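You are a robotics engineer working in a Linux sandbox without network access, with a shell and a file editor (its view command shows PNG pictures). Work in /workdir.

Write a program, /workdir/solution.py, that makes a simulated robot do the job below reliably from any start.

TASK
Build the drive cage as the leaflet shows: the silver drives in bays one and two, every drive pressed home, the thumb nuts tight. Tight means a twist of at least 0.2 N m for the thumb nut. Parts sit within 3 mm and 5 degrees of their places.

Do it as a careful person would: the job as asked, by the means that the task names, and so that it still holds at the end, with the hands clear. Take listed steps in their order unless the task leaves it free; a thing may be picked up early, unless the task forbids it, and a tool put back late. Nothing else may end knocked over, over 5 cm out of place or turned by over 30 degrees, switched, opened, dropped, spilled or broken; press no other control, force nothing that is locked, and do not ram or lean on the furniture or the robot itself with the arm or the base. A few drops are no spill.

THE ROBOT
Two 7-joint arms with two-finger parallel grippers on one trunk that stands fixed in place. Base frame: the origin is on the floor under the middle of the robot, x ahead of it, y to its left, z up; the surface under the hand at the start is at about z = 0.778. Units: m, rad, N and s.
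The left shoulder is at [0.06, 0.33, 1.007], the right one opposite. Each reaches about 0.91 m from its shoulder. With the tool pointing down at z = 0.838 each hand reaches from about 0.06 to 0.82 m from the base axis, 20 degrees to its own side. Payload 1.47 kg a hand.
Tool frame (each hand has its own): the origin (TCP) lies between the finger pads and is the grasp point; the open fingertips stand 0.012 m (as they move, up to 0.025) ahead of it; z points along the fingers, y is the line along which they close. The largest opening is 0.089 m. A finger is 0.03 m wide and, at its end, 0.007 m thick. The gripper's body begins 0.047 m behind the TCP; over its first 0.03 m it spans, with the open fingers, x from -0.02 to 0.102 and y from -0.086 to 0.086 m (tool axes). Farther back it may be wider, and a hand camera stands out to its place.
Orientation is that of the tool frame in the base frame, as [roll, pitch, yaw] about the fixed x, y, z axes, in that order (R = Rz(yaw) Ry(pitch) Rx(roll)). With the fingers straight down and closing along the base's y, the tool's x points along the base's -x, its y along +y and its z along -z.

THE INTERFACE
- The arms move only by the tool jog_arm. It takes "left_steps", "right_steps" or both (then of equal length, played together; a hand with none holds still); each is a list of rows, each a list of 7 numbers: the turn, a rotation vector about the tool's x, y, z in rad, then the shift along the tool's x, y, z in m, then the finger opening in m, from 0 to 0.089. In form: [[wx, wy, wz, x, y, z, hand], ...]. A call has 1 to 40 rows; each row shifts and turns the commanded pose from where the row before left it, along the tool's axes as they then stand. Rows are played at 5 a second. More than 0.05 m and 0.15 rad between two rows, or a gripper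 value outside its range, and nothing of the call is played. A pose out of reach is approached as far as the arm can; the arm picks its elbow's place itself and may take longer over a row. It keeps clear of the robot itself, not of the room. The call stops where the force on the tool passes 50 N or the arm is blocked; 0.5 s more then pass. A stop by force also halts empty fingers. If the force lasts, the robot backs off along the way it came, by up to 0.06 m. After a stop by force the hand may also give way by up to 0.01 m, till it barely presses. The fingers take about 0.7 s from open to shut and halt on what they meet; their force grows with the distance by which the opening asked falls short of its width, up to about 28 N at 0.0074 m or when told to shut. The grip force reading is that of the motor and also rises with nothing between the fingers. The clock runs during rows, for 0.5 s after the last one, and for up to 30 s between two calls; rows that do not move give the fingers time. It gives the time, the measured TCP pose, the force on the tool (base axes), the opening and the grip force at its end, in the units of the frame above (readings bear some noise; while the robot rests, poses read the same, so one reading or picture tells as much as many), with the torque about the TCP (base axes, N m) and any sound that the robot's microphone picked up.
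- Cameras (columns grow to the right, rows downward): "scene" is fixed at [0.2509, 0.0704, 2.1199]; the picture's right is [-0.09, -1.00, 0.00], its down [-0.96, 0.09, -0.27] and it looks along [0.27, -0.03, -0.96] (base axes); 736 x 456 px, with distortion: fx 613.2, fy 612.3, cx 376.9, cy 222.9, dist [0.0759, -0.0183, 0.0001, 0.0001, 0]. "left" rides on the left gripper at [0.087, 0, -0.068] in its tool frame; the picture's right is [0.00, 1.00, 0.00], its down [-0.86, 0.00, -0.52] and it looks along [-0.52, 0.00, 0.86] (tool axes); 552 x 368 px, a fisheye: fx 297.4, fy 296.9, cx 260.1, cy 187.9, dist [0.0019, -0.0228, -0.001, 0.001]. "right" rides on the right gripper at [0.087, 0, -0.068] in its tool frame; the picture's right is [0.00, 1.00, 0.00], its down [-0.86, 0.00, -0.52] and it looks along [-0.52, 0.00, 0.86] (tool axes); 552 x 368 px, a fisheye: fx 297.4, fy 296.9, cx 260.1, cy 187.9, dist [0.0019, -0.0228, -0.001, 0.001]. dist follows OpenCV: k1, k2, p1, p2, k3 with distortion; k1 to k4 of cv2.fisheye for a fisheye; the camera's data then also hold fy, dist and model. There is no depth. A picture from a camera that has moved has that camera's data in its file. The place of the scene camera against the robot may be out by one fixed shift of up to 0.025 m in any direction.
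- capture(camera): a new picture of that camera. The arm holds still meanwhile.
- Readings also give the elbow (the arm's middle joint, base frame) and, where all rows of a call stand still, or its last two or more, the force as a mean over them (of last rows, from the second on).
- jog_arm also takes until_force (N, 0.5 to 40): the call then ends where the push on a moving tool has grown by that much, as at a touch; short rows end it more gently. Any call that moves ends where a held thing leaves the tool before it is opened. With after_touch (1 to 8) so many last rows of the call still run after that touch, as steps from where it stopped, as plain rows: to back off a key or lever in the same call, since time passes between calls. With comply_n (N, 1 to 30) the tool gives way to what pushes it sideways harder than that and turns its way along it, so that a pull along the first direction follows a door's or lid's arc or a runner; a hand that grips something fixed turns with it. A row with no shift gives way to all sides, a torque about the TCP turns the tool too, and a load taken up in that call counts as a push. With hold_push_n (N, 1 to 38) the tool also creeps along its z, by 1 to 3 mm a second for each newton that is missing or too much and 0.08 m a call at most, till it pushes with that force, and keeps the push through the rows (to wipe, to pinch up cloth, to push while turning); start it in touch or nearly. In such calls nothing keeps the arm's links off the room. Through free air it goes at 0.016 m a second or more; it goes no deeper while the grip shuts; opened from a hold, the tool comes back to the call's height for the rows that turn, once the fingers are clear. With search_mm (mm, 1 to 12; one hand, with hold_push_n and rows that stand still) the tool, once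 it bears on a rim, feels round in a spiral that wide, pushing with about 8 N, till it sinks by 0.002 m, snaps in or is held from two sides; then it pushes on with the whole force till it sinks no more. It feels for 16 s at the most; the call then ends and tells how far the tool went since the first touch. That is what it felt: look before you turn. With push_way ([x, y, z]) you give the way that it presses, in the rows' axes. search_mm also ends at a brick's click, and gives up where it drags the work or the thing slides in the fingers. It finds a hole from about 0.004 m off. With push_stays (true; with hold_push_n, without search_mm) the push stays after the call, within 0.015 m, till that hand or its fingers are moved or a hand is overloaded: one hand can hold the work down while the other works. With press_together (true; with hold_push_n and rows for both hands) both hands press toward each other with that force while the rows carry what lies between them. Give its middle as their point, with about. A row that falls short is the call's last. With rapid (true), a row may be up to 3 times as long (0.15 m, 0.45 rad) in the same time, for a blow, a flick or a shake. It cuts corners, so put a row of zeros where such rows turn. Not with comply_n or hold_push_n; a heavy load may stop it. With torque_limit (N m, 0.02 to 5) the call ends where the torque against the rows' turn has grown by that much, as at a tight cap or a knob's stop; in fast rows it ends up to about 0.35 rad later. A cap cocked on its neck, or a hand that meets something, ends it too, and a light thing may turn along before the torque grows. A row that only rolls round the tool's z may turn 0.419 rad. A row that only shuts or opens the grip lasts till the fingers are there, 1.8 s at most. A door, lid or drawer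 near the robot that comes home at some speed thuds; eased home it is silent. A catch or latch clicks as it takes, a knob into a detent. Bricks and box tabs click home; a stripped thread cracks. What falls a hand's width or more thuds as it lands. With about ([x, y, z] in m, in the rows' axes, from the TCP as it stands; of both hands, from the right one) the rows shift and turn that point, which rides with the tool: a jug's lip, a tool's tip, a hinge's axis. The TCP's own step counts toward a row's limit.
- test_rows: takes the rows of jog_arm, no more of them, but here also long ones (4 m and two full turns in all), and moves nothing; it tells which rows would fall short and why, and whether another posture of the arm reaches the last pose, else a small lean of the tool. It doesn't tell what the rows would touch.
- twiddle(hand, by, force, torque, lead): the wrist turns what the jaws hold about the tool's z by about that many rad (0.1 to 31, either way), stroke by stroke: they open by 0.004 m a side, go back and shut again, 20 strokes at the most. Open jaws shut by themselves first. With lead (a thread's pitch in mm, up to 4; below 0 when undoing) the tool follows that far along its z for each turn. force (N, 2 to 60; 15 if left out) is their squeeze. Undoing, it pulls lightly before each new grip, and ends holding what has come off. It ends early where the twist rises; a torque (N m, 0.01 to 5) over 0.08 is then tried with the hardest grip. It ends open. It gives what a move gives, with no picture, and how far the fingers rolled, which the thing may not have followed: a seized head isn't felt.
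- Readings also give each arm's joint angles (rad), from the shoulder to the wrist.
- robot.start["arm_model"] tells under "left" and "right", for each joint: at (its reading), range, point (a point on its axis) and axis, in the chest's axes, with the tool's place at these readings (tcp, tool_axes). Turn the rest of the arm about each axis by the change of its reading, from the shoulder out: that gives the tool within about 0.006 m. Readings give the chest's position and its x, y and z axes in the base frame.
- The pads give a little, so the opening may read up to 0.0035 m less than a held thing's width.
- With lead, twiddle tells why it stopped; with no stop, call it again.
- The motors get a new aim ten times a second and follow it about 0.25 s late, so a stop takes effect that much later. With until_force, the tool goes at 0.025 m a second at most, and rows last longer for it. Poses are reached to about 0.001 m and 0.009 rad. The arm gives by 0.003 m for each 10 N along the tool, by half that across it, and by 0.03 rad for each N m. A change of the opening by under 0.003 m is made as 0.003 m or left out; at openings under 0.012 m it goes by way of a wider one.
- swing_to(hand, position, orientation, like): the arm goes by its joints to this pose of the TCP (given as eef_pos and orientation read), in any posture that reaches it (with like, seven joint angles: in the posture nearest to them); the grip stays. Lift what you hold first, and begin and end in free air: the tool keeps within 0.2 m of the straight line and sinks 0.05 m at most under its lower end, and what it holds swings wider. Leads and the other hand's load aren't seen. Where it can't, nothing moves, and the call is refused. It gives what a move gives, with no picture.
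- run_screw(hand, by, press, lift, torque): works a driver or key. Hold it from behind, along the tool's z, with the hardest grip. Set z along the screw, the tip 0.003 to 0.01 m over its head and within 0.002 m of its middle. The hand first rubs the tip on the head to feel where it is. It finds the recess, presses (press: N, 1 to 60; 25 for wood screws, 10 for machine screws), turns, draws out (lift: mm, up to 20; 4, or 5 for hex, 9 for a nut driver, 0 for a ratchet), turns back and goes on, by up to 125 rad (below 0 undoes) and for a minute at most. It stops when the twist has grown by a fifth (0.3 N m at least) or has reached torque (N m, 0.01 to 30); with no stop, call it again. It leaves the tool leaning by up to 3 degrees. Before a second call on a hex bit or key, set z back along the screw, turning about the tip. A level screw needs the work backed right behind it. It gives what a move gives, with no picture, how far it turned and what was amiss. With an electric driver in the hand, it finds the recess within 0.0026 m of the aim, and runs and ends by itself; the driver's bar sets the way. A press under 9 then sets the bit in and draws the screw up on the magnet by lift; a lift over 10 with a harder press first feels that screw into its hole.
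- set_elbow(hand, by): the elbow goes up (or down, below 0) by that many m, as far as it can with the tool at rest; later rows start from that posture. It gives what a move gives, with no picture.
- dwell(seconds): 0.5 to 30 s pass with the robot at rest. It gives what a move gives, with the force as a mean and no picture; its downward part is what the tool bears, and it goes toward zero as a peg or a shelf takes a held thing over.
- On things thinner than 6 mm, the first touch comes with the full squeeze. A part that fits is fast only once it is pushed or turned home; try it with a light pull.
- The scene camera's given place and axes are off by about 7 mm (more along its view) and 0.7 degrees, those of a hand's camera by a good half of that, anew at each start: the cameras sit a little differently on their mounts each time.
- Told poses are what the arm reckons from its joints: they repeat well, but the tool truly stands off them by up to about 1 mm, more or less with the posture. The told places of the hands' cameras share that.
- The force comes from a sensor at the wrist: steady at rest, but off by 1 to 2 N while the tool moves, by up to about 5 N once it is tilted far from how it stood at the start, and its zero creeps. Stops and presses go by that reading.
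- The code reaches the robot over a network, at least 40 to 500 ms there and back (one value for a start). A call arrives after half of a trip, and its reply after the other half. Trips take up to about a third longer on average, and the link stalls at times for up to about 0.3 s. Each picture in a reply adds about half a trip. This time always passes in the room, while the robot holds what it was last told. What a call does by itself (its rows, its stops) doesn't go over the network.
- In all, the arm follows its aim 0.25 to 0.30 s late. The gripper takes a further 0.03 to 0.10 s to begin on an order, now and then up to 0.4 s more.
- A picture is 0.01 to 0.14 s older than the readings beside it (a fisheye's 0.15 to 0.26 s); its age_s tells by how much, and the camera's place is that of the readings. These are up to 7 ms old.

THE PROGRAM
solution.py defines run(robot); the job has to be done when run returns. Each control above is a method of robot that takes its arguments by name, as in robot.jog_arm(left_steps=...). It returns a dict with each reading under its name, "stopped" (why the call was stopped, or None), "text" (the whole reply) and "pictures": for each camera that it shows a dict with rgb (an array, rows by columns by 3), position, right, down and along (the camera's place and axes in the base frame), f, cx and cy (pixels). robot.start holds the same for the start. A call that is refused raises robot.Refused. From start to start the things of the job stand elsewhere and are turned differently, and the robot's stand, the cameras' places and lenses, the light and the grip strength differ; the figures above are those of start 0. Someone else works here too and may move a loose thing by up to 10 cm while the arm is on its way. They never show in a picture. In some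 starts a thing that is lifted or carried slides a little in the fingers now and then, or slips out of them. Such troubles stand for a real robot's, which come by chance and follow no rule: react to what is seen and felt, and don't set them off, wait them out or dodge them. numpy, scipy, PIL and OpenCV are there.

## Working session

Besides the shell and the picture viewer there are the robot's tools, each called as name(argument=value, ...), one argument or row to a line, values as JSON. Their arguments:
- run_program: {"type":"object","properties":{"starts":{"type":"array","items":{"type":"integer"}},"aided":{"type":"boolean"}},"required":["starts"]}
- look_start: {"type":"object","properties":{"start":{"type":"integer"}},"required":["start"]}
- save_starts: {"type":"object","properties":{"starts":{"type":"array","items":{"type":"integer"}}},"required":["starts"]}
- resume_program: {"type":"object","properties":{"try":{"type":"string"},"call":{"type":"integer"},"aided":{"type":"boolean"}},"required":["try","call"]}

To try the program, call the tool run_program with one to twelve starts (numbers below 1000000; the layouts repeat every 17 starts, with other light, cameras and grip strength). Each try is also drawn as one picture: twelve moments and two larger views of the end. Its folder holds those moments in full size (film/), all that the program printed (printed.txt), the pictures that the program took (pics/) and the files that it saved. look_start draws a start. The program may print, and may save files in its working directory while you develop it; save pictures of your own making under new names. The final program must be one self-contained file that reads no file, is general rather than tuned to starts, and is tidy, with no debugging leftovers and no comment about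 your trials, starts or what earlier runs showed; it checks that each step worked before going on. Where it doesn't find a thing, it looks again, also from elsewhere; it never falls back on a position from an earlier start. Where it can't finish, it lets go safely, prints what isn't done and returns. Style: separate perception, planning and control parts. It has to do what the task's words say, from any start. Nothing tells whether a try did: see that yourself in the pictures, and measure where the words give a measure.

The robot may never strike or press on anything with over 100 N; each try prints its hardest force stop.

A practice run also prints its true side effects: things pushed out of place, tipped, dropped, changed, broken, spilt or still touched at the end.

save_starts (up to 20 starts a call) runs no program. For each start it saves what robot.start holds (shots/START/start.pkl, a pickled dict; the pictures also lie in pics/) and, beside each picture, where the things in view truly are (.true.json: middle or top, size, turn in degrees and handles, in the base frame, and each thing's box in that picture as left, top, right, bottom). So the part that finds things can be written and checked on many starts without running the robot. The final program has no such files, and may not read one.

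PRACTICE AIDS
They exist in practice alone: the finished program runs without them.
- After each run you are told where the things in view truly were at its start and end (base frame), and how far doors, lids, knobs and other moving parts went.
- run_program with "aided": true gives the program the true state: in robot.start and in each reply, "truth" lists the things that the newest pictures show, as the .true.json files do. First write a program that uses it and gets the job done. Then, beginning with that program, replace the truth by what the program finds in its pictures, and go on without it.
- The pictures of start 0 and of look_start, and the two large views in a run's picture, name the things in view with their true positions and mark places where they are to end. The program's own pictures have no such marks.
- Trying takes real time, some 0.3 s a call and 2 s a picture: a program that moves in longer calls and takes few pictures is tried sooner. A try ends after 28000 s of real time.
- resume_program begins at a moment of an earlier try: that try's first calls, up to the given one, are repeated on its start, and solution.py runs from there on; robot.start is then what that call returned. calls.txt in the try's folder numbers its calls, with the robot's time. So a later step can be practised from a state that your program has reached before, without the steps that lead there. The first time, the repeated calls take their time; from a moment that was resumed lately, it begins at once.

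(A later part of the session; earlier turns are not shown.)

View /tmp/a.png

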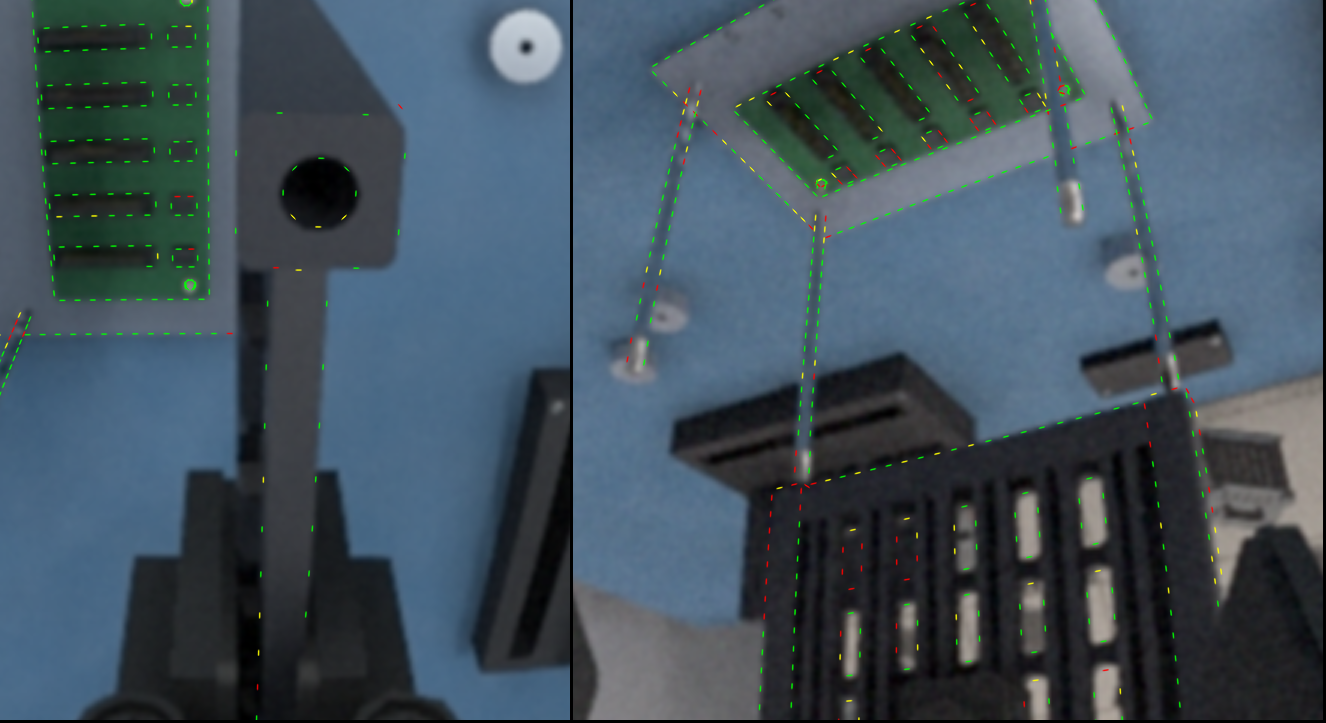

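```bash
cd /workdir && wc -l src/* dev/*.py && cat src/00_geometry.py src/10_models.py
```

```text
   154 src/00_geometry.py
   268 src/10_models.py
   309 src/20_perception.py
   179 src/30_finding.py
   207 src/40_planning.py
   180 src/50_choices.py
   105 src/60_control.py
   224 src/80_job.py
    40 dev/ba.py
     8 dev/build.py
    31 dev/cam.py
    39 dev/dry.py
   123 dev/exlib.py
   138 dev/last_experiment.py
    19 dev/mont.py
   111 dev/off.py
    25 dev/ortho.py
    29 dev/rec.py
    12 dev/sl.py
  2201 total
"""Builds the five-bay drive cage with two arms and their hand cameras.

Lengths are in mm, with z measured from the table top; poses are 4 x 4 matrices.
The parts of this file: geometry, models, perception, planning, control, the job.
"""
import itertools
from collections import Counter

import cv2
import numpy as np
from scipy.spatial.transform import Rotation

TABLE_HEIGHT = 778.0
X, Y, Z = np.eye(3)


class Trouble(Exception):
    """A step could not be done, or did not work."""


# ----------------------------------------------------------------------------
# Geometry
# ----------------------------------------------------------------------------

def make_pose(rotation=np.eye(3), position=(0, 0, 0)):
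    pose = np.eye(4)
    pose[:3, :3], pose[:3, 3] = rotation, position
    return pose


def shift(x=0.0, y=0.0, z=0.0):
    return make_pose(position=(x, y, z))


def rotation_of(vector):
    return cv2.Rodrigues(np.array(vector, float))[0]


def turn(axis, degrees):
    return make_pose(rotation_of(axis * np.radians(degrees)))


def nudge(change):
    """The pose given by three shifts and a rotation vector."""
    return make_pose(rotation_of(change[3:]), change[:3])


def inverse(pose):
    return make_pose(pose[:3, :3].T, -pose[:3, 3] @ pose[:3, :3])


def apply(pose, points):
    return np.asarray(points) @ pose[:3, :3].T + pose[:3, 3]


def unit(vectors):
    return vectors / np.maximum(np.linalg.norm(vectors, axis=-1, keepdims=True), 1e-9)


def difference(start, end):
    """The shift and rotation vector that lead from one pose to another, in the first one's axes."""
    step = inverse(start) @ end
    return np.r_[step[:3, 3], Rotation.from_matrix(step[:3, :3]).as_rotvec()]


def apart(first, second):
    """How far two poses differ, in mm and degrees."""
    change = difference(first, second)
    return np.linalg.norm(change[:3]), np.degrees(np.linalg.norm(change[3:]))


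def yaw_of(pose):
    return np.degrees(np.arctan2(pose[1, 0], pose[0, 0]))


def tilt_of(pose):
    return np.degrees(np.arccos(np.clip(pose[2, 2], -1, 1)))


def at_height(pose, height):
    return shift(z=height - pose[2, 3]) @ pose


def spins(step, span=360):
    """Turns about the vertical, so many degrees apart."""
    return [turn(Z, yaw) for yaw in np.arange(0, span, step)]


def tool_pose(position, heading=0.0, pitch=0.0, roll=0.0):
    """Fingers down and the camera side toward the heading; pitch swings the fingers that way."""
    return shift(*position) @ turn(Z, heading) @ turn(Y, -pitch) @ turn(X, roll + 180)


class Boxes:
    """A set of boxes, each with a pose and three half sizes."""

    CORNERS = np.array(list(itertools.product((-1, 1), repeat=3)))

    def __init__(self, poses=(), halves=()):
        self.poses = np.reshape(poses, (-1, 4, 4))
        self.halves = np.reshape(halves, (-1, 3))

    @staticmethod
    def spanning(*spans):
        """Boxes along the axes, each given as its x, y and z ranges."""
        spans = np.sort(np.array(spans, float), axis=2)
        return Boxes([shift(*middle) for middle in spans.mean(2)], np.diff(spans, axis=2) / 2)

    def __add__(self, other):
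        return Boxes(np.r_[self.poses, other.poses], np.r_[self.halves, other.halves])

    def moved(self, poses):
        """The boxes at one pose, or at each of several."""
        poses = np.reshape(poses, (-1, 1, 4, 4))
        return Boxes(poses @ self.poses, np.tile(self.halves, (len(poses), 1)))

    def grown(self, margin):
        return Boxes(self.poses, np.maximum(self.halves + margin, 0.05))

    def corners(self):
        local = self.halves[:, None] * self.CORNERS
        return local @ self.poses[:, :3, :3].transpose(0, 2, 1) + self.poses[:, None, :3, 3]

    def local(self, points):
        """The points in each box's frame, as boxes by axes by points."""
        return self.poses[:, :3, :3].transpose(0, 2, 1) @ (np.reshape(points, (-1, 3)).T - self.poses[:, :3, 3:])

    def distances(self, points):
        """From each box to each point."""
        return np.linalg.norm(np.maximum(np.abs(self.local(points)) - self.halves[..., None], 0), axis=1)

    def hide(self, eye, points):
        """Which of the points lie behind a box as seen from the eye."""
        start = self.local(eye)
        way = self.local(points) - start
        way[np.abs(way) < 1e-9] = 1e-9
        middle, reach = -start / way, self.halves[..., None] / np.abs(way)
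        enter, leave = (middle - reach).max(1), (middle + reach).min(1)
        return ((enter < leave) & (enter > 0) & (enter < 1)).any(0)

    def gap(self, other, enough=40.0):
        """The clearance to other boxes by separating axes; below zero they overlap."""
        theirs, mine = np.nonzero(other.distances(self.poses[:, :3, 3]) < np.linalg.norm(self.halves, axis=1) + enough)
        if not len(mine):
            return enough
        first = self.poses[mine, :3, :3].transpose(0, 2, 1)
        second = other.poses[theirs, :3, :3].transpose(0, 2, 1)
        crossed = np.cross(first[:, :, None], second[:, None]).reshape(-1, 9, 3)
        axes = np.concatenate([first, second, unit(crossed + 1e-6 * first[:, :1])], axis=1)
        extents = np.concatenate([first * self.halves[mine, :, None],
                                  second * other.halves[theirs, :, None]], axis=1)
        between = other.poses[theirs, :3, 3:] - self.poses[mine, :3, 3:]
        gaps = np.abs(axes @ between)[..., 0] - np.abs(axes @ extents.transpose(0, 2, 1)).sum(2)
        return min(enough, gaps.max(1).min())


# ----------------------------------------------------------------------------
# Models: what the parts, the racks and the gripper measure
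# ----------------------------------------------------------------------------

class Shape:
    """Boxes that fill it, boxes that enclose it, and samples along the edges that show in a picture.

    A sample holds a point, its tangent, the normals of the two faces that meet there,
    and a radius if it stands for the outline of a round post.
    """

    def __init__(self, spacing=6.0):
        self.spacing = spacing
        self.boxes = self.hull = Boxes()
        self.samples = np.zeros((0, 13))

    def solid(self, *spans, rounding=0.0):
        self.hull += Boxes.spanning(spans)
        self.boxes += Boxes.spanning(spans).grown(-rounding * (X + Y))

    def line(self, start, end, face, other_face=None, radius=0.0):
        start, end = np.array(start, float), np.array(end, float)
        count = max(1, round(np.linalg.norm(end - start) / self.spacing))
        points = start + (np.arange(count)[:, None] + 0.5) / count * (end - start)
        rest = np.r_[unit(end - start), face, face if other_face is None else other_face, radius]
        self.samples = np.r_[self.samples, np.c_[points, np.tile(rest, (count, 1))]]

    def block(self, *spans, hidden=(), corner=0.0):
        """A solid box with its edges, but for those along the hidden axes."""
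        self.solid(*spans)
        spans = np.sort(np.array(spans, float), axis=1)
        for along, i, j in itertools.product(range(3), (0, 1), (0, 1)):
            first, second = (along + 1) % 3, (along + 2) % 3
            ends = np.zeros((2, 3))
            ends[:, along] = spans[along] + [corner, -corner]
            ends[:, first], ends[:, second] = spans[first, i], spans[second, j]
            if along not in hidden and ends[1, along] - ends[0, along] > 2.5:
                self.line(*ends, np.eye(3)[first] * (2 * i - 1), np.eye(3)[second] * (2 * j - 1))

    def plate(self, x, y, thickness, corner=0.0):
        self.solid((-x, x), (-y, y), (0, thickness))
        self.mark((0, 0, thickness), x * X, y * Y, Z, corner)
        self.mark((0, 0, 0), x * X, y * Y, -Z, corner)

    def mark(self, centre, across, along, face, corner=0.0):
        """A rectangle on a face, given by its two half sides."""
        for side, run in ((across, along), (along, across)):
            run = run - corner * unit(run)
            for middle in (centre + side, centre - side):
                self.line(middle - run, middle + run, face)

    def hole(self, centre, radius, axis, length):
        for face in (axis, -axis):
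            self.ring(centre + face * length / 2, radius, face)

    def ring(self, centre, radius, face, rim=False):
        """A circle on a face: a hole, or with rim the end of a cylinder."""
        across = np.roll(face, 1)
        count = max(8, 4 * round(np.pi * radius / self.spacing))
        for angle in np.arange(count) * 2 * np.pi / count:
            out = across * np.cos(angle) + np.cross(face, across) * np.sin(angle)
            point, tangent = np.array(centre) + radius * out, np.cross(face, out)
            self.line(point - 0.1 * tangent, point + 0.1 * tangent, face, out if rim else face)

    def post(self, x, y, bottom, top, radius):
        self.solid((x - radius, x + radius), (y - radius, y + radius), (bottom, top), rounding=0.3 * radius)
        for side in (-radius, radius):
            self.line((x, y, bottom + 1), (x, y, top - 1), 0 * Z, radius=side)

    def joined(self, other, pose):
        whole = Shape()
        whole.boxes, whole.hull = self.boxes + other.boxes.moved(pose), self.hull + other.hull.moved(pose)
        samples = other.samples.copy()
        samples[:, :12] = (samples[:, :12].reshape(-1, 3) @ pose[:3, :3].T).reshape(-1, 12)
        samples[:, :3] += pose[:3, 3]
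        whole.samples = np.r_[self.samples, samples]
        return whole

    def outline(self, pose, eye):
        """The samples' points and tangents at a pose, and which of them face the eye."""
        eye = apply(inverse(pose), eye)
        points, tangents, face, other_face = (self.samples[:, i:i + 3] for i in (0, 3, 6, 9))
        radius = self.samples[:, 12:]
        sight = unit(eye - points)
        facing = np.maximum((face * sight).sum(1), (other_face * sight).sum(1)) > 0.12
        facing = (facing | (radius[:, 0] != 0)) & (np.abs((tangents * sight).sum(1)) < 0.96)
        points = points + radius * unit(np.cross(tangents, sight))
        return apply(pose, points), tangents @ pose[:3, :3].T, facing


BAYS = (-40, -20, 0, 20, 40)
GROOVES = (-50, -30, -10, 10, 30, 50)
RODS = tuple(itertools.product((-66, 66), (-42, 42)))
ROD_TOP = 130.0


def floor_shape():
    shape = Shape()
    shape.plate(76, 58, 4.8)
    for x, y in RODS:
        shape.post(x, y, 5, 115, 2.15)
        shape.post(x, y, 115, ROD_TOP, 2.5)
    for x, y in itertools.product((-52, 52), (-22, 22)):
        shape.ring((x, y, 9.6), 4.5, Z, rim=True)
    for x in (-52, 52):
        shape.post(x, 22, 10, 16, 1.5)
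    return shape


def backplane_shape():
    shape = Shape()
    shape.plate(58, 29, 1.3)
    for x in BAYS:
        shape.mark((x, -8.5, 2.2), 4.1 * X, 19 * Y, Z)
        shape.mark((x, 20.5, 4.2), 3.5 * X, 4.5 * Y, Z)
        shape.solid((x - 1.5, x + 1.5), (-24, 8), (1.3, 10))
    for x in (-52, 52):
        shape.hole((x, 22, 0.65), 1.85, Z, 1.3)
    return shape


def wall_shape():
    shape = Shape()
    shape.block((-59.5, 59.5), (-1, 3.8), (0, 110), hidden=(2,))
    for x in (-66, 66):
        shape.block((x - 6.3, x + 6.3), (-6.4, 6.4), (0, 110))
        shape.hole((x, 0, 55), 2.8, Z, 110)
    for x, z, (y, face) in itertools.product(BAYS, (30, 58, 86), ((-1, -Y), (3.8, Y))):
        shape.mark((x, y, z), 3.6 * X, 10 * Z, face, corner=2.5)
    return shape


def divider_shape():
    shape = Shape(5.0)
    shape.block((-1.5, 1.5), (-38, 38), (0, 80))
    for y, z in itertools.product((-20, 0, 20), (17, 40)):
        shape.hole((0, y, z), 5.5, X, 3)
    return shape


def drive_shape():
    shape = Shape(5.0)
    shape.block((-7.4, 7.4), (-35, 35), (0, 100))
    shape.mark((0, -14, 100), 5 * X, 15.2 * Y, Z)
    shape.mark((7.4, 0, 50), 28 * Y, 42 * Z, X)
    return shape


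def cover_shape():
    shape = Shape()
    shape.plate(76, 52, 3, corner=5)
    shape.block((-34.3, 34.3), (-5.8, 5.8), (18, 27.3))
    for x in (-30.2, 30.2):
        shape.block((x - 4.1, x + 4.1), (-5.8, 5.8), (3, 18), hidden=(0, 1))
    for x, y in RODS:
        shape.hole((x, y, 1.5), 2.75, Z, 3)
    for x, y, (z, face) in itertools.product(BAYS, (-24, 24), ((0, -Z), (3, Z))):
        shape.mark((x, y, z), 3.75 * X, 9.5 * Y, face, corner=3)
    return shape


def nut_shape():
    shape = Shape()
    shape.post(0, 0, 3, 14, 12.6)
    shape.ring((0, 0, 14), 12.5, Z, rim=True)
    shape.ring((0, 0, 3), 12.5, -Z, rim=True)
    shape.hole((0, 0, 7), 2.7, Z, 14)
    return shape


def rack_shape(length, width, height):
    shape = Shape(8.0)
    shape.block((-length / 2, length / 2), (-width / 2, width / 2), (0, height))
    return shape


def leaflet_shape():
    board = Shape(12.0)
    board.block((-210, 210), (0, 3), (0, 297))
    return Shape().joined(board, turn(X, -30))


def fingertip(opening):
    """How far the fingertips stand ahead of the tool's origin."""
    return np.sqrt(54 ** 2 - (opening / 2 - 9) ** 2) - 29


def finger_shape(opening):
    """The edges of the open finger pads that stand out against the table."""
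    shape, tip = Shape(2.5), fingertip(opening)
    for side in (-1, 1):
        inner, outer = side * opening / 2, side * (opening / 2 + 6.8)
        shape.line((-12, inner, tip), (12, inner, tip), X)
        shape.line((-15, inner, tip - 3), (-15, inner, tip - 28), X)
        shape.line((14.5, inner + 2 * side, tip - 0.3), (14.5, outer - side, tip - 0.3), X)
        shape.line((15, outer, tip - 2), (15, outer, tip - 12), X)
    return shape


def hand_boxes(opening):
    """The gripper with its camera and wrist, in the tool frame."""
    tip, knuckle = fingertip(opening), np.interp(opening, (0, 20, 50, 89), (50, 61, 74, 86))
    spans = [((-24, 31), (-50, 50), (-80, -45)), ((-38, 38), (-50, 50), (-150, -70)),
             ((-58, -33), (-25, 25), (-122, -78)), ((74, 111), (-16, 16), (-104, -60)),
             ((37, 90), (-16, 16), (-135, -85)), ((-42, 42), (-42, 42), (-295, -150))]
    for side in (-1, 1):
        inner = side * opening / 2
        spans += [((-15, 15), (inner, inner + 7 * side), (tip - 7, tip)),
                  ((-15, 15), (inner, inner + 12 * side), (tip - 40, tip - 7)),
                  ((-15, 15), (inner, inner + 24 * side), (tip - 60, tip - 36)),
                  ((-13, 13), (inner, side * knuckle), (-85, tip - 52))]
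    return Boxes.spanning(*spans)


HALF_TURN = turn(Z, 180)


class Grip:
    """Where the tool sits on a part, and how thick the part is between the fingers."""

    def __init__(self, pose, width):
        self.pose, self.width, self.opening = pose, width, min(width + 12, 89)


class Kind:
    """A sort of part: its shape, the turns that leave it the same, and how it is held and fitted.

    Heights are those of its underside over the table: at entry it first meets the cage, and
    once down to engaged it is guided. It is pressed home at a point on its top, with a force in N.
    """

    def __init__(self, shape, symmetries, grip, entry=0, engaged=0, press=None, force=0, leans=(0, -15, 15, -28, 28)):
        self.shape, self.symmetries, self.grip, self.leans = shape, symmetries, grip, leans
        self.entry, self.engaged, self.press, self.force = entry, engaged, press, force


DRIVE = Kind(drive_shape(), spins(360), Grip(tool_pose((0, 0, 105), 90), 14.8), 116, 90, (0, 0, 100), 30)
KINDS = {
    "floor": Kind(floor_shape(), spins(360), None),
    "backplane": Kind(backplane_shape(), spins(360), Grip(tool_pose((0, -8, 29), 90), 3.2), 16, 14, (0, -2, 10), 18),
    "wall": Kind(wall_shape(), spins(360), Grip(tool_pose((0, 2.7, 100)), 7.2), 130, 112, (0, 1.4, 110), 8),
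    "divider": Kind(divider_shape(), spins(180), Grip(tool_pose((0, 0, 84), 90), 2.9), 116, 88, (0, 0, 80), 5),
    "silver drive": DRIVE,
    "black drive": DRIVE,
    "cover": Kind(cover_shape(), spins(180), Grip(tool_pose((0, 0, 31)), 11.5), 130, 125, (0, 0, 27.3), 10),
    "nut": Kind(nut_shape(), spins(30), Grip(tool_pose((0, 0, 27)), 25), 130, 127, leans=(0,)),
}

# The leaflet's steps: each part with its place in the frame of the cage's floor.
LEAFLET = [
    ("backplane", shift(z=10)),
    ("wall", shift(0, 42, 6) @ HALF_TURN),
    ("wall", shift(0, -42, 6)),
    *[("divider", shift(x, 0, 20)) for x in GROOVES],
    *[("silver drive", shift(x, 0, 15)) for x in BAYS[:2]],
    *[("black drive", shift(x, 0, 15)) for x in BAYS[2:]],
    ("cover", shift(z=116)),
    *[("nut", shift(x, y, 119)) for x, y in RODS],
]

# The racks: their sizes, and what stands in their slots.
RACKS = {
    "wall rack": ((166, 88, 24), "wall", [shift(0, -26, 4), shift(0, 26, 4) @ HALF_TURN]),
    "divider rack": ((212, 94, 24), "divider", [shift(36 * slot - 90, 0, 4) for slot in range(6)]),
    "drive rack": ((226, 92, 29), "black drive", [shift(46 * slot - 92, 0, 4) for slot in range(5)]),
}
```

```bash
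cd /workdir && cat src/20_perception.py src/30_finding.py
```

```text
# ----------------------------------------------------------------------------
# Perception: fitting the models' edges to pictures of the hand cameras
# ----------------------------------------------------------------------------

FIXED = np.zeros(6)
FLAT = np.array([10, 10, 0, 0, 0, 0.2])
FREE = np.array([10, 10, 10, 0.2, 0.2, 0.2])
ARM_ERROR = np.array([0.3, 0.3, 0.3, 0.001, 0.001, 0.001])
MOUNT_ERROR = np.array([4, 4, 4, 0.008, 0.008, 0.008])


class Thing:
    """A shape at a pose: in the base frame, or in the tool frame of the hand that holds it."""

    def __init__(self, name, shape, pose, holder=None):
        self.name, self.shape, self.pose, self.holder = name, shape, pose, holder

    def at(self, pose):
        return Thing(self.name, self.shape, pose, self.holder)

    def hull(self):
        return self.shape.hull.moved(self.pose)

    def pose_in(self, view):
        return self.pose if self.holder is None else view.tools[self.holder] @ self.pose


def picture_pose(picture):
    axes = np.array([picture["right"], picture["down"], picture["along"]]).T
    position = np.array(picture["position"]) * 1000 - TABLE_HEIGHT * Z
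    return make_pose(Rotation.from_matrix(axes).as_matrix(), position)


class Camera:
    """A fisheye camera on a hand. Its pose is the mount in the tool frame: as told, till it is calibrated."""

    def __init__(self, side, picture, tool):
        self.side = side
        self.focal = np.array([picture["f"], picture["fy"]])
        self.centre = np.array([picture["cx"], picture["cy"]])
        self.distortion = np.r_[1, picture["dist"]][::-1]
        self.size = np.array(picture["rgb"].shape[1::-1])
        self.pose = inverse(tool) @ picture_pose(picture)
        pixels = np.stack(np.meshgrid(*(np.arange(n) for n in self.size)), -1)
        offsets = (pixels - self.centre) / self.focal
        angles = np.linspace(0, 1.3, 200)
        angle = np.interp(np.linalg.norm(offsets, axis=2), self.bent(angles), angles)[..., None]
        rays = np.concatenate([unit(offsets) * np.sin(angle), np.cos(angle)], axis=2)
        self.coarse_rays = rays[2::4, 2::4]
        self.pixel_axes = [unit(np.gradient(rays, axis=axis)).astype(np.float32) for axis in (1, 0)]

    def bent(self, angle):
        return angle * np.polyval(self.distortion, angle * angle)

    def project(self, points):
        radius = np.hypot(points[..., 0], points[..., 1]) + 1e-9
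        scale = self.bent(np.minimum(np.arctan2(radius, points[..., 2]), 1.3)) / radius
        return points[..., :2] * scale[..., None] * self.focal + self.centre

    def shows(self, pixels, border=4):
        column, row = np.moveaxis(pixels, -1, 0)
        width, height = self.size - 1 - border
        inside = (column >= border) & (row >= border) & (column <= width) & (row <= height)
        return inside & ((column - self.centre[0]) ** 2 + (row - self.centre[1]) ** 2 < self.focal[0] ** 2)


def sample(image, pixels):
    rows = np.asarray(pixels, np.float32).reshape(len(pixels), -1, 2)
    values = cv2.remap(image, rows, None, cv2.INTER_LINEAR, borderMode=cv2.BORDER_REPLICATE)
    return values.reshape(np.shape(pixels)[:-1] + image.shape[2:])


def pairs_of(first, second):
    """The six distinct products of a symmetric form in two vectors."""
    i, j = [0, 1, 2, 0, 0, 1], [0, 1, 2, 1, 2, 2]
    return first[..., i] * second[..., j]


class View:
    """A picture with where the hands were. Its pose is that of the hand that took it."""

    def __init__(self, camera, picture, tools, hands):
        self.camera, self.hands = camera, hands
        self.pose, self.other_tools = tools[camera.side], dict(tools)
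        self.image = cv2.GaussianBlur((picture["rgb"].astype(np.float32) / 255) ** 0.75, (0, 0), 0.7)
        across, down = (cv2.Sobel(self.image, -1, dx, 1 - dx) / 8 for dx in (1, 0))
        self.tensor = np.stack([(across * across).sum(2), (across * down).sum(2), (down * down).sum(2)], 2)
        self.noise = 6 * np.median(self.tensor[..., 0] + self.tensor[..., 2]) + 2e-5

    @property
    def tools(self):
        return {**self.other_tools, self.camera.side: self.pose}

    @property
    def eye(self):
        return self.pose @ self.camera.pose

    def project(self, points):
        return self.camera.project(apply(inverse(self.eye), points))

    def screens(self, things):
        """The boxes that may hide something in this view."""
        return sum((thing.shape.boxes.moved(thing.pose_in(self)) for thing in things), self.hands).grown(1.0)

    def visible(self, thing, screens):
        pose, eye = thing.pose_in(self), self.eye[:3, 3]
        points, _, seen = thing.shape.outline(pose, eye)
        seen &= self.camera.shows(self.project(points))
        if not len(thing.shape.boxes.poses):
            return seen
        screens = screens + thing.shape.boxes.moved(pose).grown(-0.3)
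        seen[seen] = ~screens.hide(eye, points[seen] + 0.8 * unit(eye - points[seen]))
        return seen

    def clear_of_hands(self):
        rays = self.camera.coarse_rays
        hidden = self.hands.grown(2.0).hide(self.eye[:3, 3], apply(self.eye, 400 * rays))
        mask = (~hidden).reshape(rays.shape[:2]).astype(np.uint8)
        return cv2.resize(mask, tuple(self.camera.size.tolist()), interpolation=cv2.INTER_NEAREST) > 0

    def unexplained(self, known):
        """The pixels that lie on no edge of a known thing."""
        mask = np.ones(self.image.shape[:2], np.uint8)
        for _, thing, seen in sightings([self], known, ()):
            points, tangents, _ = thing.shape.outline(thing.pose_in(self), self.eye[:3, 3])
            ends = points[seen, None] + np.array([[-3], [3]]) * tangents[seen, None]
            cv2.polylines(mask, self.project(ends).round().astype(np.int32), False, 0, 3)
        return mask

    def edge_field(self, blur, known=()):
        """Per pixel, a quadratic form that tells how well a direction in space fits the edge there."""
        xx, xy, yy = np.moveaxis(self.tensor, 2, 0)
        share = self.unexplained(known) / (cv2.dilate(xx + yy, np.ones((5, 5))) + self.noise)
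        gain = np.hypot(1, blur / 0.8)
        cosine, sine = (gain * cv2.GaussianBlur(part * share, (0, 0), blur)[..., None] for part in (xx - yy, 2 * xy))
        limit = np.maximum(1, np.hypot(cosine, sine))
        right, down = (axes @ self.eye[:3, :3].T.astype(np.float32) for axes in self.camera.pixel_axes)
        form = (cosine * (pairs_of(down, down) - pairs_of(right, right))
                - sine * (pairs_of(right, down) + pairs_of(down, right)))
        return (form / limit * np.float32([1, 1, 1, 2, 2, 2])).astype(np.float32)

    def match(self, points, tangents, reach):
        """Looks for the edge nearest to each sample, within so many pixels.

        Gives its offset in pixels, its strength from 0 to 1, and how the sample's own
        offset grows with a shift in space.
        """
        sideways = unit(np.cross(points - self.eye[:3, 3], tangents))
        pixel, ahead, beside = self.project(points + 0.1 * np.array([0 * points, tangents, sideways]))
        along = unit(ahead - pixel)
        normal = along[:, ::-1] * [1, -1]
        steps = np.arange(-np.ceil(2 * reach) - 1, np.ceil(2 * reach) + 2) / 2
        profile = pixel[:, None] + steps[:, None] * normal[:, None]
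        tensor = sum(sample(self.tensor, profile + k * along[:, None]) for k in (-1.2, 0, 1.2)) / 3
        nx, ny = normal.T[..., None]
        energy = tensor[..., 0] * nx * nx + 2 * tensor[..., 1] * nx * ny + tensor[..., 2] * ny * ny
        clean = np.maximum(energy - 2 * (tensor[..., 0] + tensor[..., 2] - energy), 0)[:, 1:-1]
        size = np.sqrt(np.maximum(energy, 0))
        before, middle, after = size[:, :-2], size[:, 1:-1], size[:, 2:]
        strength = clean / (clean + self.noise) * ((middle >= before) & (middle > after))
        merit = strength * middle ** 0.3 * np.exp(-(steps[1:-1] / reach) ** 2)
        best = np.arange(len(points)), merit.argmax(1)
        fraction = (after - before)[best] / np.maximum(2 * (2 * middle - before - after)[best], 1e-9)
        offset = steps[1:-1][best[1]] + np.clip(fraction, -0.5, 0.5) / 2
        return offset, strength[best], sideways * ((beside - pixel) * normal).sum(1, keepdims=True) / 0.1


def sightings(views, things, others):
    """For each view and thing, the edge samples that nothing hides."""
    found = []
    for view, thing in itertools.product(views, things):
        seen = view.visible(thing, view.screens(t for t in (*things, *others) if t is not thing))
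        if seen.any():
            found.append((view, thing, seen))
    return found


def measure(view, thing, seen, reach):
    points, tangents, _ = thing.shape.outline(thing.pose_in(view), view.eye[:3, 3])
    return (points[seen], *view.match(points[seen], tangents[seen], reach))


def refine(views, freedoms, others=(), reaches=(5, 4, 3, 2, 2)):
    """Moves things, and views and cameras too if listed, till the edges agree with the pictures.

    freedoms gives for each how far it may be from its present pose, along and about its own axes.
    """
    things = [item for item in freedoms if isinstance(item, Thing)]
    columns = {item: 6 * index + np.arange(6) for index, item in enumerate(freedoms)}
    starts = {item: item.pose for item in freedoms}
    stiffness = 1 / np.maximum(np.concatenate(list(freedoms.values())), 1e-6) ** 2
    for index, reach in enumerate(reaches):
        if index % 3 == 0:
            seen_samples = sightings(views, things, others)
        matrix = np.diag(stiffness)
        vector = stiffness * np.concatenate([difference(item.pose, starts[item]) for item in freedoms])
        for view, thing, seen in seen_samples:
            points, offset, strength, gradient = measure(view, thing, seen, reach)
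            frames = [(thing, thing.pose_in(view), 1), (view.camera, view.eye, -1)]
            if thing.holder != view.camera.side:
                frames.append((view, view.pose, -1))
            frames = [frame for frame in frames if frame[0] in columns]
            slopes = []
            for _, pose, sign in frames:
                local = sign * gradient @ pose[:3, :3]
                slopes += [local, np.cross(apply(inverse(pose), points), local)]
            slopes = np.hstack(slopes)
            weights = strength / (1 + (offset / (0.3 * reach)) ** 2)
            used = np.concatenate([columns[frame[0]] for frame in frames])
            matrix[np.ix_(used, used)] += slopes.T * weights @ slopes
            vector[used] += slopes.T @ (weights * offset)
        change = np.linalg.solve(matrix, vector)
        for item in freedoms:
            item.pose = item.pose @ nudge(change[columns[item]])


def support(views, thing, others=()):
    """The share of a thing's visible edges that the pictures bear out, and how many samples that is of."""
    scores = [np.zeros(0)]
    for view, _, seen in sightings(views, [thing], others):
        _, offset, strength, _ = measure(view, thing, seen, 2)
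        scores.append(strength * np.exp(-(offset / 1.2) ** 2))
    scores = np.concatenate(scores)
    return scores.sum() / (len(scores) + 3), len(scores)


class EdgeGrid:
    """The edges that several views agree on, gathered in cells over a part of the table."""

    def __init__(self, views, low, high, step=3.0, known=()):
        self.views, self.step, self.layers = views, step, {}
        self.cells = np.stack(np.meshgrid(*(np.arange(a, b, step) for a, b in zip(low, high)), indexing="ij"), -1)
        self.fields = []
        for view in views:
            pixels_per_mm = view.camera.focal[0] / np.clip(1.15 * view.eye[2, 3], 150, 400)
            self.fields.append((view.edge_field(0.55 * step * pixels_per_mm, known), view.clear_of_hands()))

    def layer(self, index):
        if index not in self.layers:
            points = np.insert(self.cells.reshape(-1, 2), 2, index * self.step, axis=1)
            total, count = np.zeros((len(points), 6), np.float32), np.zeros((len(points), 1), np.float32)
            for view, (field, clear) in zip(self.views, self.fields):
                pixels = view.project(points)
                shown = np.flatnonzero(view.camera.shows(pixels))
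                columns, rows = pixels[shown].round().astype(int).T
                free = clear[rows, columns]
                total[shown[free]] += field[rows[free], columns[free]]
                count[shown[free]] += 1
            self.layers[index] = np.ascontiguousarray((total / (count + 0.5)).T)
        return self.layers[index]

    def scores(self, shape, pose):
        """How well the shape fits in each cell, with the pose's rotation and height."""
        seen = 0
        for way in itertools.product((-150, 150), (-150, 150), (300,)):
            points, tangents, facing = shape.outline(pose, pose[:3, 3] + way)
            seen = seen + facing / 4
        used = np.flatnonzero(seen * (points[:, 2] > -1.5))
        used = used[np.linspace(0, len(used) - 1, min(len(used), 130)).astype(int)]
        cells = (points[used] / self.step).round().astype(int)
        forms = (pairs_of(tangents[used], tangents[used]) * seen[used, None]).astype(np.float32)
        size, border = self.cells.shape[:2], np.abs(cells[:, :2]).max()
        total = np.zeros(np.add(size, 2 * border), np.float32)
        for (i, j, k), form in zip(cells, forms):
            total[border - i:border - i + size[0], border - j:border - j + size[1]] += (form @ self.layer(k)).reshape(size)
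        return total[border:border + size[0], border:border + size[1]] / seen[used].sum()

    def candidates(self, shape, poses, peaks):
        """Places for the poses, the best fitting first and no two of them alike."""
        ranked, given = [], []
        for pose in poses:
            scores = self.scores(shape, pose)
            for _ in range(peaks):
                i, j = np.unravel_index(scores.argmax(), scores.shape)
                ranked.append((scores[i, j], shift(*self.cells[i, j]) @ pose))
                scores[max(i - 3, 0):i + 4, max(j - 3, 0):j + 4] = -1
        for _, pose in sorted(ranked, key=lambda entry: -entry[0]):
            if not any((np.array(apart(pose, other)) < (8, 13)).all() for other in given):
                given.append(pose)
                yield pose


def best_fit(views, thing, poses, others, freedom=FLAT):
    """Refines the thing from each of the poses, and gives the best supported result with its support."""
    results = []
    for pose in poses:
        trial = thing.at(pose)
        refine(views, {trial: freedom}, others, (6, 4, 3, 2))
        results.append((trial.pose, support(views, trial, others)[0]))
    return max(results, key=lambda result: result[1], default=(thing.pose, 0.0))


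def calibrate_on_fingers(views, opening):
    """Finds roughly where a camera sits on its hand, from the open fingers in its pictures."""
    camera = views[0].camera
    fingers = Thing("fingers", finger_shape(opening), np.eye(4), camera.side)
    points, tangents, _ = fingers.shape.outline(np.eye(4), camera.pose[:3, 3])
    shifts = np.array(list(itertools.product(np.arange(-18, 18.1, 1.5), repeat=3)))
    pixels = camera.project(apply(inverse(camera.pose), points - shifts[:, None]))
    columns, rows = np.moveaxis(np.clip(pixels.round(), 0, camera.size - 1).astype(int), 2, 0)
    scores = 0
    for view in views:
        turned = tangents @ view.pose[:3, :3].T
        scores = scores + (view.edge_field(2.0)[rows, columns] * pairs_of(turned, turned)).sum((1, 2))
    camera.pose = shift(*shifts[np.argmax(scores)]) @ camera.pose
    refine(views, {fingers: FIXED, camera: MOUNT_ERROR * [1, 1, 1, 0.1, 0.1, 0.1]})
    return fingers


# ----------------------------------------------------------------------------
# Perception: finding the things on the table
# ----------------------------------------------------------------------------

TABLE_AREA = (200, -640), (920, 560)


def besides(things, *left_out):
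    return [thing for thing in things if thing not in left_out]


def face_values(views, thing, points, normal, others, image_of):
    """What the pictures hold at some points of a thing's face, wherever they are seen squarely."""
    values = []
    for view in views:
        pose, eye = thing.pose_in(view), view.eye[:3, 3]
        spots = apply(pose, points)
        pixels = view.project(spots)
        seen = view.camera.shows(pixels) & (unit(eye - spots) @ pose[:3, :3] @ normal > 0.6)
        seen &= ~view.screens(others).hide(eye, spots)
        values.extend(sample(image_of(view), pixels)[seen])
    return np.array(values)


def brightness(views, drive, others):
    """How light a drive's top is, beside its label."""
    points = [(x, y, 100) for x in (-2, 2) for y in (12, 18, 24)]
    values = face_values(views, drive, points, Z, others, lambda view: view.image / np.median(view.image))
    return np.median(values) if len(values) else 0.0


def lettering(views, floor, others):
    """How much print there is where the floor has its bay numbers, over that between them."""
    amounts = []
    for offset in (0, 10):
        points = [(x + offset + dx, y, 4.8) for x in BAYS for dx in (-1.5, 0, 1.5) for y in (-54, -52.5, -51)]
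        values = face_values(views, floor, points, Z, others, lambda view: view.tensor[..., 0] + view.tensor[..., 2])
        amounts.append(np.sqrt(values).mean() if len(values) else 1.0)
    return amounts[0] / amounts[1]


def filled_rack(name):
    size, part, slots = RACKS[name]
    shape = rack_shape(*size)
    for slot in slots:
        shape = shape.joined(KINDS[part].shape, slot)
    return shape


def hull_of(things):
    return sum((thing.hull() for thing in things if thing.holder is None), Boxes())


def detect(grid, thing, poses, others, peaks=1, tries=5, freedom=FLAT):
    """Puts the thing at the best supported free place where it stands in one of these ways. Gives that support."""
    taken = hull_of(others)
    free = (pose for pose in grid.candidates(thing.shape, poses, peaks) if thing.shape.boxes.moved(pose).gap(taken) > -5)
    thing.pose, score = best_fit(grid.views, thing, itertools.islice(free, tries), others, freedom)
    return score


class Survey:
    """Finds everything on the table in pictures from many sides, and calibrates the cameras on it."""

    LARGE = [*RACKS, "floor", "cover"]
    ALL = [*LARGE, "backplane", "leaflet"] + 4 * ["nut"]

    def __init__(self, views, opening):
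        self.views, self.things = views, []
        cameras = {view.camera for view in views}
        self.fingers = [calibrate_on_fingers([view for view in views if view.camera is camera], opening) for camera in cameras]
        self.search(self.LARGE, 0.28)
        refine(views, {**{thing: FLAT for thing in self.things}, **{fingers: FIXED for fingers in self.fingers},
                       **{camera: MOUNT_ERROR for camera in cameras}, **{view: ARM_ERROR for view in views}},
               reaches=(5, 4, 3, 2, 2, 2))
        self.things = [thing for thing in self.things if support(views, thing, besides(self.things, thing))[0] > 0.4]
        self.search(self.ALL, 0.38)

    def missing(self, names=ALL):
        return list((Counter(names) - Counter(thing.name for thing in self.things)).elements())

    def search(self, names, needed):
        grid = EdgeGrid(self.views, *TABLE_AREA, known=self.things)
        for name in self.missing(names):
            if name in RACKS:
                shape, poses = filled_rack(name), spins(5, 180)
            elif name == "leaflet":
                shape, poses = leaflet_shape(), [turn(Z, yaw) for yaw in range(-130, -49, 2)]
            else:
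                shape = KINDS[name].shape
                poses = {"nut": spins(360), "backplane": [shift(z=10) @ spin for spin in spins(5)]}.get(name, spins(4, 180))
            thing = Thing(name, shape, np.eye(4))
            score = detect(grid, thing, poses, self.things, peaks=30 if name == "nut" else 2)
            #D log('survey',name,fmt(thing.pose),'%.2f'%score)
            if score > needed:
                self.things.append(thing)

    def itemised(self):
        """The things one by one, each the right way round, with the drives told apart."""
        things = []
        for thing in self.things:
            if thing.name in RACKS:
                size, name, slots = RACKS[thing.name]
                things += [Thing(name, KINDS[name].shape, thing.pose @ slot) for slot in slots]
                thing = Thing(thing.name, rack_shape(*size), thing.pose)
            things.append(thing)
        for thing in things:
            others = besides(things, thing)
            ways = [thing.at(thing.pose), thing.at(thing.pose @ HALF_TURN)]
            if thing.name == "floor":
                #D log('floor',[(lettering(self.views, way, others),support(self.views,way,others)[0]) for way in ways])
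                thing.pose = max(ways, key=lambda way: lettering(self.views, way, others)).pose
            elif thing.name in ("backplane", "wall", "black drive"):
                #D log(thing.name,[(fmt(p),round(s,2)) for way in ways for p,s in [best_fit(self.views, thing, [way.pose], others)]])
                thing.pose = best_fit(self.views, thing, [way.pose for way in ways], others)[0]
        drives = [thing for thing in things if thing.name == "black drive"]
        #D log('drives',[round(brightness(self.views, drive, besides(things, drive)),2) for drive in drives])
        for drive in sorted(drives, key=lambda drive: brightness(self.views, drive, besides(things, drive)))[3:]:
            drive.name = "silver drive"
        return things


class Scene:
    """What is known to stand on the table. The cage is its floor joined with the parts fitted so far."""

    HELD = np.array([4, 0.6, 5, 0.008, 0.08, 0.008])
    SETTLED = np.array([2, 2, 0.5, 0.002, 0.002, 0.02])
    OTHER_ARM = np.array([1, 1, 1, 0.002, 0.002, 0.002])

    def __init__(self, things):
        self.things, self.fitted = things, []
        self.cage = self.named("floor")[0]

    def named(self, name):
        return [thing for thing in self.things if thing.name == name]

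    def others(self, *things):
        return besides(self.things, *things)

    def absorb(self, part, seat):
        self.things.remove(part)
        self.fitted.append((part.name, seat))
        self.cage.shape = self.cage.shape.joined(part.shape, seat)

    def confirm(self, views, thing):
        """Whether the thing is still about where it was. If so, its pose is brought up to date."""
        pose, score = best_fit(views, thing, [thing.pose], self.others(thing), self.SETTLED)
        #D log('  confirm',thing.name,'%.2f'%score,support(views,thing.at(pose),self.others(thing))[1],difference(thing.pose,pose)*[1,1,1,57,57,57])
        if score > 0.3:
            thing.pose = pose
        return score > 0.3

    def measure_held(self, views, part):
        """Finds how a held part sits in the fingers and lies to the cage, from its own and the other hand's view."""
        freedom = (self.HELD.reshape(2, 3) @ np.abs(part.pose[:3, :3])).ravel()
        stage = {self.cage: self.SETTLED, **{view: self.OTHER_ARM for view in views[1:]}}
        #D before=part.pose,self.cage.pose,views[-1].pose
        refine(views, stage, self.others(self.cage), (5, 4, 3))
        slides = [shift(z=slide) @ part.pose for slide in (0, 4, -4, 8, 13)]
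        part.pose = best_fit(views, part, slides, self.others(part), freedom)[0]
        refine(views, {part: freedom, **stage}, self.others(part, self.cage), (2, 2, 2))
        scores = [support(views, thing, self.others(thing))[0] for thing in (part, self.cage)]
        #D log('  held',np.array(scores),*[difference(a,b)*[1,1,1,57,57,57] for a,b in zip(before,(part.pose,self.cage.pose,views[-1].pose))])
        return min(scores) > 0.25

    def find_in_seat(self, views, part, seat):
        """How high a released part stands over its seat, or None if it is not in its guides."""
        kind = KINDS[part.name]
        heights = np.arange(0, kind.engaged - seat[2, 3] + 3, 5)
        poses = [self.cage.pose @ shift(z=height) @ seat for height in heights]
        pose, score = best_fit(views, part, poses, self.others(part), np.array([1, 1, 3, 0.01, 0.01, 0.01]))
        offset = difference(self.cage.pose @ seat, pose)
        #D log('  seat','%.2f'%score,support(views,part.at(pose),self.others(part))[1],offset*[1,1,1,57,57,57])
        if score < 0.3 or np.hypot(*offset[:2]) > 3 or np.linalg.norm(offset[3:5]) > 0.07:
            return None
        part.pose = pose
        return offset[2]
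```

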